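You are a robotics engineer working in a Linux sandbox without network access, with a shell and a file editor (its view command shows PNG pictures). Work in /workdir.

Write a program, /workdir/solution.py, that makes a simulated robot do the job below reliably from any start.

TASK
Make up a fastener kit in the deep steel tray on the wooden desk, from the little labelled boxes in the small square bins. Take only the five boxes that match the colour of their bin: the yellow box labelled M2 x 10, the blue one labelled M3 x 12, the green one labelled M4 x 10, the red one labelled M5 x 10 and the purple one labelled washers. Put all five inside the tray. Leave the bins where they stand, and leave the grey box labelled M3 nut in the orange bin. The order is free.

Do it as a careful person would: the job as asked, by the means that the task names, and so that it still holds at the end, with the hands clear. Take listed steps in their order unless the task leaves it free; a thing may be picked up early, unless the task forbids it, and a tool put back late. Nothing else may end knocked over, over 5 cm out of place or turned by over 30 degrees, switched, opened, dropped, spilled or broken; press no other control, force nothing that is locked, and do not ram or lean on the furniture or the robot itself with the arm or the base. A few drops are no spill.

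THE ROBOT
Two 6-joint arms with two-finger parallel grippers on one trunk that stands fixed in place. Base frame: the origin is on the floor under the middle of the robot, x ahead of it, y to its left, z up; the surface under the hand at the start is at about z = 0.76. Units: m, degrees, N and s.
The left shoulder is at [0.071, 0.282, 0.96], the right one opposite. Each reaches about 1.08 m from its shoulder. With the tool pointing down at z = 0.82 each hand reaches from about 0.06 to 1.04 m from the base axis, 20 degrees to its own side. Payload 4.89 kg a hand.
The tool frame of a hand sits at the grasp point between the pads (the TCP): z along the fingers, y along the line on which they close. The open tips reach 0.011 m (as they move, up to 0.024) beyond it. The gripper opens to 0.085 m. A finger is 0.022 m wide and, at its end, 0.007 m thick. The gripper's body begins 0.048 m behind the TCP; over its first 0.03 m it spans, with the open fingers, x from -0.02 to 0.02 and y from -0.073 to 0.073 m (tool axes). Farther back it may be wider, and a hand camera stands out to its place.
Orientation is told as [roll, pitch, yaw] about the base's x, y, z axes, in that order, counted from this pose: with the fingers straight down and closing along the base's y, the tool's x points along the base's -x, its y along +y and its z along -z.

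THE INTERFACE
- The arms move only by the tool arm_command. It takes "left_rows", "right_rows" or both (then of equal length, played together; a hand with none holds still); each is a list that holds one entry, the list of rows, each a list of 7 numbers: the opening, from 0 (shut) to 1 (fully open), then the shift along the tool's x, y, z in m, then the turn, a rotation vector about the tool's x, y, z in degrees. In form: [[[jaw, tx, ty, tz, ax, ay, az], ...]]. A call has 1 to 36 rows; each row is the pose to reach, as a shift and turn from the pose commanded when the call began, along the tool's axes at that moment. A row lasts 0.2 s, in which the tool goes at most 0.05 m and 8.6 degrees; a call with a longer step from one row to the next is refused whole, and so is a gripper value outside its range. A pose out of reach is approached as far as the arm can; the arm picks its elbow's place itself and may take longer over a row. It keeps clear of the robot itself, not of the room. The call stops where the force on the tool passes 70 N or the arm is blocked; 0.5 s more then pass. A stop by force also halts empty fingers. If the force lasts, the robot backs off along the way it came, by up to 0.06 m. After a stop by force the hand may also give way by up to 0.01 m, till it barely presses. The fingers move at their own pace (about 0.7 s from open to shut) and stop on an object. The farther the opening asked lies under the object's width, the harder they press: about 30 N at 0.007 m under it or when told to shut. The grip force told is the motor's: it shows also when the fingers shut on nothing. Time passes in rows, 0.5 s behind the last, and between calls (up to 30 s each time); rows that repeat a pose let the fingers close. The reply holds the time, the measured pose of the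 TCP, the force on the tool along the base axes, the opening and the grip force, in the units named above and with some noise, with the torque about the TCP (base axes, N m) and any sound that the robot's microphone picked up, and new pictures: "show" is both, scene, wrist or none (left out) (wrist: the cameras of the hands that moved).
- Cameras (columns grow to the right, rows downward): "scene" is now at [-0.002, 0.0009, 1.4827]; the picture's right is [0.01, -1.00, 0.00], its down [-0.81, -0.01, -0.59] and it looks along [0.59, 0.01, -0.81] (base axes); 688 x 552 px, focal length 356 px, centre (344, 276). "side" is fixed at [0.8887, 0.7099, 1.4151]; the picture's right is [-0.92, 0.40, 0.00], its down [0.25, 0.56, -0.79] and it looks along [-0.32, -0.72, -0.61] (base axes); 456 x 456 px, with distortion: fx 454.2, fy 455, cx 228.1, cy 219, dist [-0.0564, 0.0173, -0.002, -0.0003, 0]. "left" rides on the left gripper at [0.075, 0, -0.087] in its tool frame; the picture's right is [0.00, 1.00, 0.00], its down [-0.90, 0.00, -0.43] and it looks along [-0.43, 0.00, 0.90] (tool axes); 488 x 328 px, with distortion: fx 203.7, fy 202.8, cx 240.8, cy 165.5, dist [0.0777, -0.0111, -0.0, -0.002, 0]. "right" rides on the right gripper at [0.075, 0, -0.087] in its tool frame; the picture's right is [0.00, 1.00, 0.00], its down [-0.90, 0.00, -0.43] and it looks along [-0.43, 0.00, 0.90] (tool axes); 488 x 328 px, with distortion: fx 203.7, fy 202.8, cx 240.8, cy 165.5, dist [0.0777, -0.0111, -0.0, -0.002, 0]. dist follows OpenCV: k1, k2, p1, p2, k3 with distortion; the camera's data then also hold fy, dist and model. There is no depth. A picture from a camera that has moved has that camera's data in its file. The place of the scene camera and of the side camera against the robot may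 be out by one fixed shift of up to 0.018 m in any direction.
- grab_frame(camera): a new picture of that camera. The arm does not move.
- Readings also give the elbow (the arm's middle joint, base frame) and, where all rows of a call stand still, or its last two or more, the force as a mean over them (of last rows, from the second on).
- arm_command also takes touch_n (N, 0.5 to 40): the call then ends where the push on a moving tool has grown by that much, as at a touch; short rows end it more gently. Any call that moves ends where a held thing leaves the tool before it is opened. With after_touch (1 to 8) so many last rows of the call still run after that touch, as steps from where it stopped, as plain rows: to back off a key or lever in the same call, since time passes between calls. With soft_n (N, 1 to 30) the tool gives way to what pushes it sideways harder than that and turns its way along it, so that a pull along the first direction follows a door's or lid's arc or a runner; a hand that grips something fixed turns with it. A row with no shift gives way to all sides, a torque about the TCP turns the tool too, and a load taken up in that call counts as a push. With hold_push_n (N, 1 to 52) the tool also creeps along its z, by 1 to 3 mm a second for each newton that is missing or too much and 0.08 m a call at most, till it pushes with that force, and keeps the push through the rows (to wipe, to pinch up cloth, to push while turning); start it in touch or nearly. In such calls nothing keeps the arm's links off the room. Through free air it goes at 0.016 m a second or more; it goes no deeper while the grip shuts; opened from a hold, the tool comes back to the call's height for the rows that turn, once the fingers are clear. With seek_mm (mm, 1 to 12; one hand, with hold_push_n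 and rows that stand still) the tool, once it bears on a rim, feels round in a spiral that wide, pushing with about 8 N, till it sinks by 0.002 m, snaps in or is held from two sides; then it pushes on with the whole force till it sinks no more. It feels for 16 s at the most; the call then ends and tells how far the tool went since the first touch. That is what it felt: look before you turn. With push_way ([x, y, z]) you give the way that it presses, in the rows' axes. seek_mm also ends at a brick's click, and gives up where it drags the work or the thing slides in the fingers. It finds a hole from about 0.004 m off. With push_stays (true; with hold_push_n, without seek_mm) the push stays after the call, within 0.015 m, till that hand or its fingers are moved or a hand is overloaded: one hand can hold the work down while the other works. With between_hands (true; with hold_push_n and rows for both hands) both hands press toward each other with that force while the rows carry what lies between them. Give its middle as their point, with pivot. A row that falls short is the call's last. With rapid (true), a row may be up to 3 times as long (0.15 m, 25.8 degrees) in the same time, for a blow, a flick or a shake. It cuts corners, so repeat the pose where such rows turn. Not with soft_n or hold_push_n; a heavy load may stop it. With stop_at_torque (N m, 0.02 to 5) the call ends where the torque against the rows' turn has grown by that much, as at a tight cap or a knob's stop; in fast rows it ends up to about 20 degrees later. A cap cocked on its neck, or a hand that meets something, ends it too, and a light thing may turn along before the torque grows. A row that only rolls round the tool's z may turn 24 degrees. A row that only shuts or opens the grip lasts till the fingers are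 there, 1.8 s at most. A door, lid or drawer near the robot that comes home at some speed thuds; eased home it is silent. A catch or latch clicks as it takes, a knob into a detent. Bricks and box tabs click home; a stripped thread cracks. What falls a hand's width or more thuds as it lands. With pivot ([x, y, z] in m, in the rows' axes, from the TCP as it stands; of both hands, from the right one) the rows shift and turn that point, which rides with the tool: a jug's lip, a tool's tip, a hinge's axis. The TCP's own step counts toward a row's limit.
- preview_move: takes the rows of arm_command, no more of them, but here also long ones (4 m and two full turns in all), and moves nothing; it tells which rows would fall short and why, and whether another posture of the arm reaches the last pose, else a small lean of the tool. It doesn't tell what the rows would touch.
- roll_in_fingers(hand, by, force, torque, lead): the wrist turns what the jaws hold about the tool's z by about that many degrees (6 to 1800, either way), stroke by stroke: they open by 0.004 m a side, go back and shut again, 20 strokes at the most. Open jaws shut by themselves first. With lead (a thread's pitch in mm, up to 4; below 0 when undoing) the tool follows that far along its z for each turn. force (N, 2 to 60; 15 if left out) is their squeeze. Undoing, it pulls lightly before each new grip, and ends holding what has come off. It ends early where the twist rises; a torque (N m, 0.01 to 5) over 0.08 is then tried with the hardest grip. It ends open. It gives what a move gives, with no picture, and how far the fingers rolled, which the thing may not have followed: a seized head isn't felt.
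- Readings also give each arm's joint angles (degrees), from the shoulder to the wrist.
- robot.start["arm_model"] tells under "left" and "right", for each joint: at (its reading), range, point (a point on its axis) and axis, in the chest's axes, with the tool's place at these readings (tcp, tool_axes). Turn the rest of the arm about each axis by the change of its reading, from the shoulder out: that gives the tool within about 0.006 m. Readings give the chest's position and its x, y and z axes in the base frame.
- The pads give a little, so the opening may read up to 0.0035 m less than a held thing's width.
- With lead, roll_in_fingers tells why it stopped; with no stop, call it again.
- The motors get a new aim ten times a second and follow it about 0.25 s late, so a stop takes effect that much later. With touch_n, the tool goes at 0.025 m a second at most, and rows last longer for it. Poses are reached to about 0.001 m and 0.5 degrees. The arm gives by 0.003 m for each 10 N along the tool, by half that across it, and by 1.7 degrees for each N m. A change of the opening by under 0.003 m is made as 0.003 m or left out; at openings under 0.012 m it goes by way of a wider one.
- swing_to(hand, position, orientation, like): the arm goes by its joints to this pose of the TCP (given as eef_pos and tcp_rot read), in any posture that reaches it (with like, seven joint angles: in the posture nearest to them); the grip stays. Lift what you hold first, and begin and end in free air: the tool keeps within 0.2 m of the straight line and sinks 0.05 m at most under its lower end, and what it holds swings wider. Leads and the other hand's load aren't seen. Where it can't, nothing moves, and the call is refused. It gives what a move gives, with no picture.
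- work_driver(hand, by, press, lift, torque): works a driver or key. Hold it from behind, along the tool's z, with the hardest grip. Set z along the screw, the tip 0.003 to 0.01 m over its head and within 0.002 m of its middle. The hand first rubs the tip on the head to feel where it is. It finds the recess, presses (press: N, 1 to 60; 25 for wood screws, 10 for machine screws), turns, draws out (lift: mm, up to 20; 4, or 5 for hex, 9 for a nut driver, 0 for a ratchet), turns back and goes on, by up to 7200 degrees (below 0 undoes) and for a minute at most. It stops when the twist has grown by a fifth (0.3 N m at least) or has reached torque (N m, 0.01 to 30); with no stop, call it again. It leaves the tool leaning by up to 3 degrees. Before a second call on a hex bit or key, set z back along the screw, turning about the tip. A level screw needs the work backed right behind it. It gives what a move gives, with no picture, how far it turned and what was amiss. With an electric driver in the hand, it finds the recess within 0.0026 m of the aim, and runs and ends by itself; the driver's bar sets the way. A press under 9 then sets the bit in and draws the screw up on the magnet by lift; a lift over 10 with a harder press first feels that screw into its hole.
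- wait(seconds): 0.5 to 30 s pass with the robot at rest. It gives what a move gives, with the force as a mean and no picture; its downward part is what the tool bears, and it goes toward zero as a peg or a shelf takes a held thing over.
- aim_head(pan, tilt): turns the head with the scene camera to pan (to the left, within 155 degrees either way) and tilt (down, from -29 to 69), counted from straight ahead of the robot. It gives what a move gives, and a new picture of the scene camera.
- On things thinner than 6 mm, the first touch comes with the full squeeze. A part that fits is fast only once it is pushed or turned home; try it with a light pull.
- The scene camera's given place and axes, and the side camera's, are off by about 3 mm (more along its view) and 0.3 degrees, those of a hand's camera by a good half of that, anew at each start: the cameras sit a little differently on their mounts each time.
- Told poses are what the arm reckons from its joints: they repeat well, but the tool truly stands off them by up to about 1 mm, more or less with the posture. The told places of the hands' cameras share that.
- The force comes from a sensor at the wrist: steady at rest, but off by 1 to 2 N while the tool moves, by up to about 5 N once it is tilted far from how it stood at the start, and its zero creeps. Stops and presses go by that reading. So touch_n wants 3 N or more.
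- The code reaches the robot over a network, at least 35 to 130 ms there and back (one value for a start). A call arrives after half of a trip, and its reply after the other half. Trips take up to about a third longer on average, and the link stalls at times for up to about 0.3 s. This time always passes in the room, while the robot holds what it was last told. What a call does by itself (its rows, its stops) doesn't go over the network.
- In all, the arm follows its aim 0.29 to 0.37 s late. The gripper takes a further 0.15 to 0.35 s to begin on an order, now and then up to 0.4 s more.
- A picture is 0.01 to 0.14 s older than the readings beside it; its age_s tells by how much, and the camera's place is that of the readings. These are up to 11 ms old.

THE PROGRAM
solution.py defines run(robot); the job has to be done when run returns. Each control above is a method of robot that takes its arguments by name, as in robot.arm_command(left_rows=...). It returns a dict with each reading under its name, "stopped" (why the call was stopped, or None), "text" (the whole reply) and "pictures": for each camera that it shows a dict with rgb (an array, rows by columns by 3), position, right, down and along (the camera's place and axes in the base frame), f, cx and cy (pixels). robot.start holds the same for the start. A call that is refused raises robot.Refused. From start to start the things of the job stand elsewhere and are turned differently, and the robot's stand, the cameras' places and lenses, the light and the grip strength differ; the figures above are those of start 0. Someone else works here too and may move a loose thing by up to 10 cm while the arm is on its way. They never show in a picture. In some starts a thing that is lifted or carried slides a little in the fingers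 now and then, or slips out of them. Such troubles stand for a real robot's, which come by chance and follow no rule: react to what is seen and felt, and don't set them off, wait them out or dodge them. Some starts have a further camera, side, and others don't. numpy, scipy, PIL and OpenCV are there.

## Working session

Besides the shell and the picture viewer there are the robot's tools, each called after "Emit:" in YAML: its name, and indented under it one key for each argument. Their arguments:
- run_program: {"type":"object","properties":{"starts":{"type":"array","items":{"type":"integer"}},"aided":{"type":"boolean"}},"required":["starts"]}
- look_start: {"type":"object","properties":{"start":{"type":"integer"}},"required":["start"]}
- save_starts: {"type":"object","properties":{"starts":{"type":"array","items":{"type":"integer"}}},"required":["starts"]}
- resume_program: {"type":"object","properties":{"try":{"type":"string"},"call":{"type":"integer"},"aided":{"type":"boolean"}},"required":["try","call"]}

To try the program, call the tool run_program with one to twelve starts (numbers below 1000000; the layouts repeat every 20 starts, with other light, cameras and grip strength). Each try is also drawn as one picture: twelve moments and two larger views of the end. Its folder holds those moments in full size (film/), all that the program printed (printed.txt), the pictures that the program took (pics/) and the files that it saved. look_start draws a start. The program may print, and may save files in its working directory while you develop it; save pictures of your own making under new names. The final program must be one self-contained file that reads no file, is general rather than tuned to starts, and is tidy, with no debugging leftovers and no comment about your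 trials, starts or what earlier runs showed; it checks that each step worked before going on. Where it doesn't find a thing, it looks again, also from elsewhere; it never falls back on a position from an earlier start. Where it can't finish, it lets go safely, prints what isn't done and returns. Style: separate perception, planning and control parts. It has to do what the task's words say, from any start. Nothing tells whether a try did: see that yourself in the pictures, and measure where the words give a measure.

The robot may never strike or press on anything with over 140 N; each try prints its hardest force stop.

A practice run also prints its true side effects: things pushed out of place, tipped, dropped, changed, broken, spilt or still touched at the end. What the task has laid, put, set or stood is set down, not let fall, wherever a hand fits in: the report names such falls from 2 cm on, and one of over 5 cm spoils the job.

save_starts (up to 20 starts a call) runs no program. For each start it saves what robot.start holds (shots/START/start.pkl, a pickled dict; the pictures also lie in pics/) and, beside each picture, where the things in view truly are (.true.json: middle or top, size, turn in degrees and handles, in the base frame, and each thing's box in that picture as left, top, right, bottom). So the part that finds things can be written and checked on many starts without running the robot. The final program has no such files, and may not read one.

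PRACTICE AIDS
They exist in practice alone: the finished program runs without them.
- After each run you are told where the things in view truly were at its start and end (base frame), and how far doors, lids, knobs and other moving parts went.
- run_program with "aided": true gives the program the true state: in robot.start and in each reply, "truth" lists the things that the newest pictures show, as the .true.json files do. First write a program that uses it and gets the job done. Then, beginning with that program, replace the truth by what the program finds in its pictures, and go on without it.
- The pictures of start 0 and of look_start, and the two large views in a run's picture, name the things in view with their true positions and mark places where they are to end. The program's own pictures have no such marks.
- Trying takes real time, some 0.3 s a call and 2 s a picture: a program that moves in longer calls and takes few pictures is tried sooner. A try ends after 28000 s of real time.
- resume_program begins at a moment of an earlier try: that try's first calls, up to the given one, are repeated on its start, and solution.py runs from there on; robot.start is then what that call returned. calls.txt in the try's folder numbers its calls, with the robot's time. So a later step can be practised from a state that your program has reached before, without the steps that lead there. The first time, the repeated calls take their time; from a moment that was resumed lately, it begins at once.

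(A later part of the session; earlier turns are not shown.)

View /tmp/final019.png

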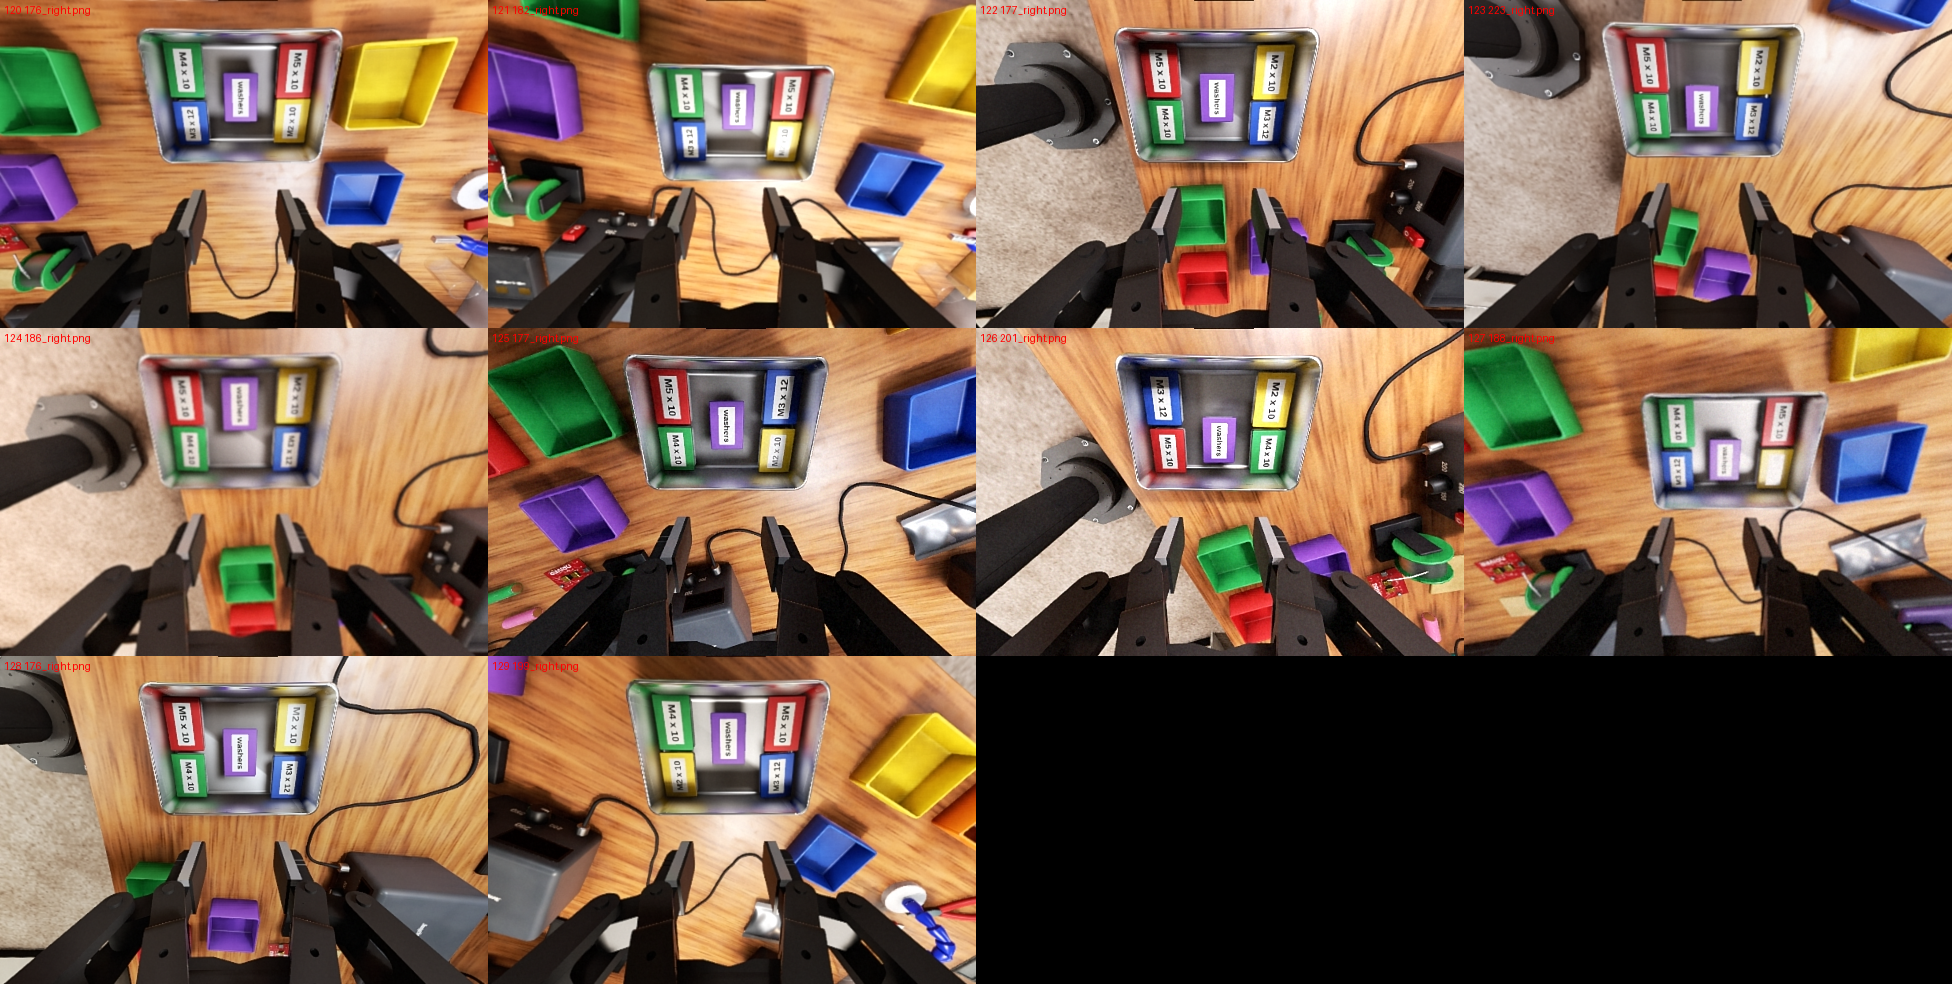

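View /workdir/runs/019_start123/film.png

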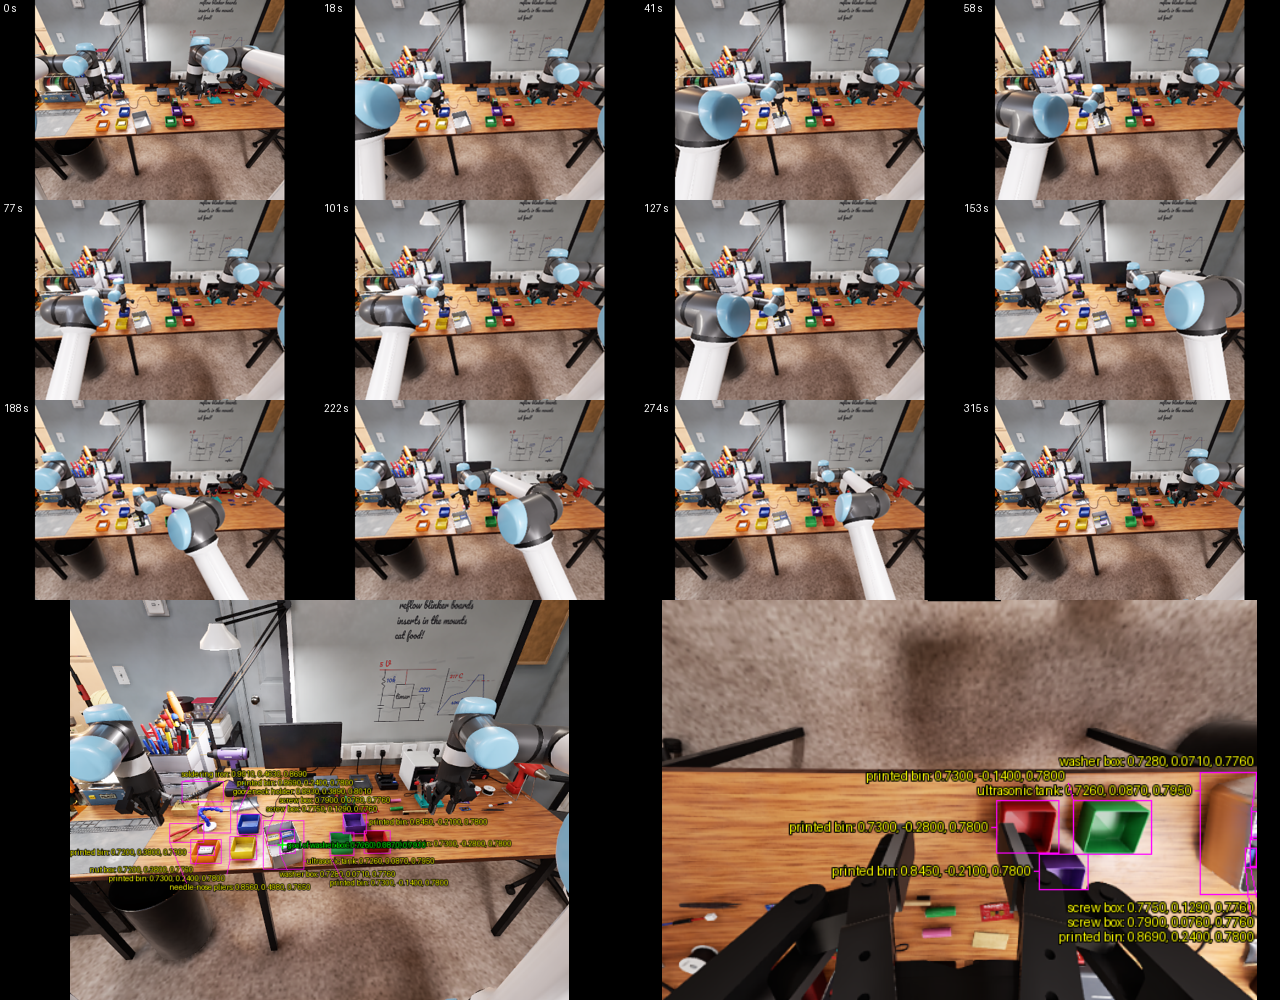

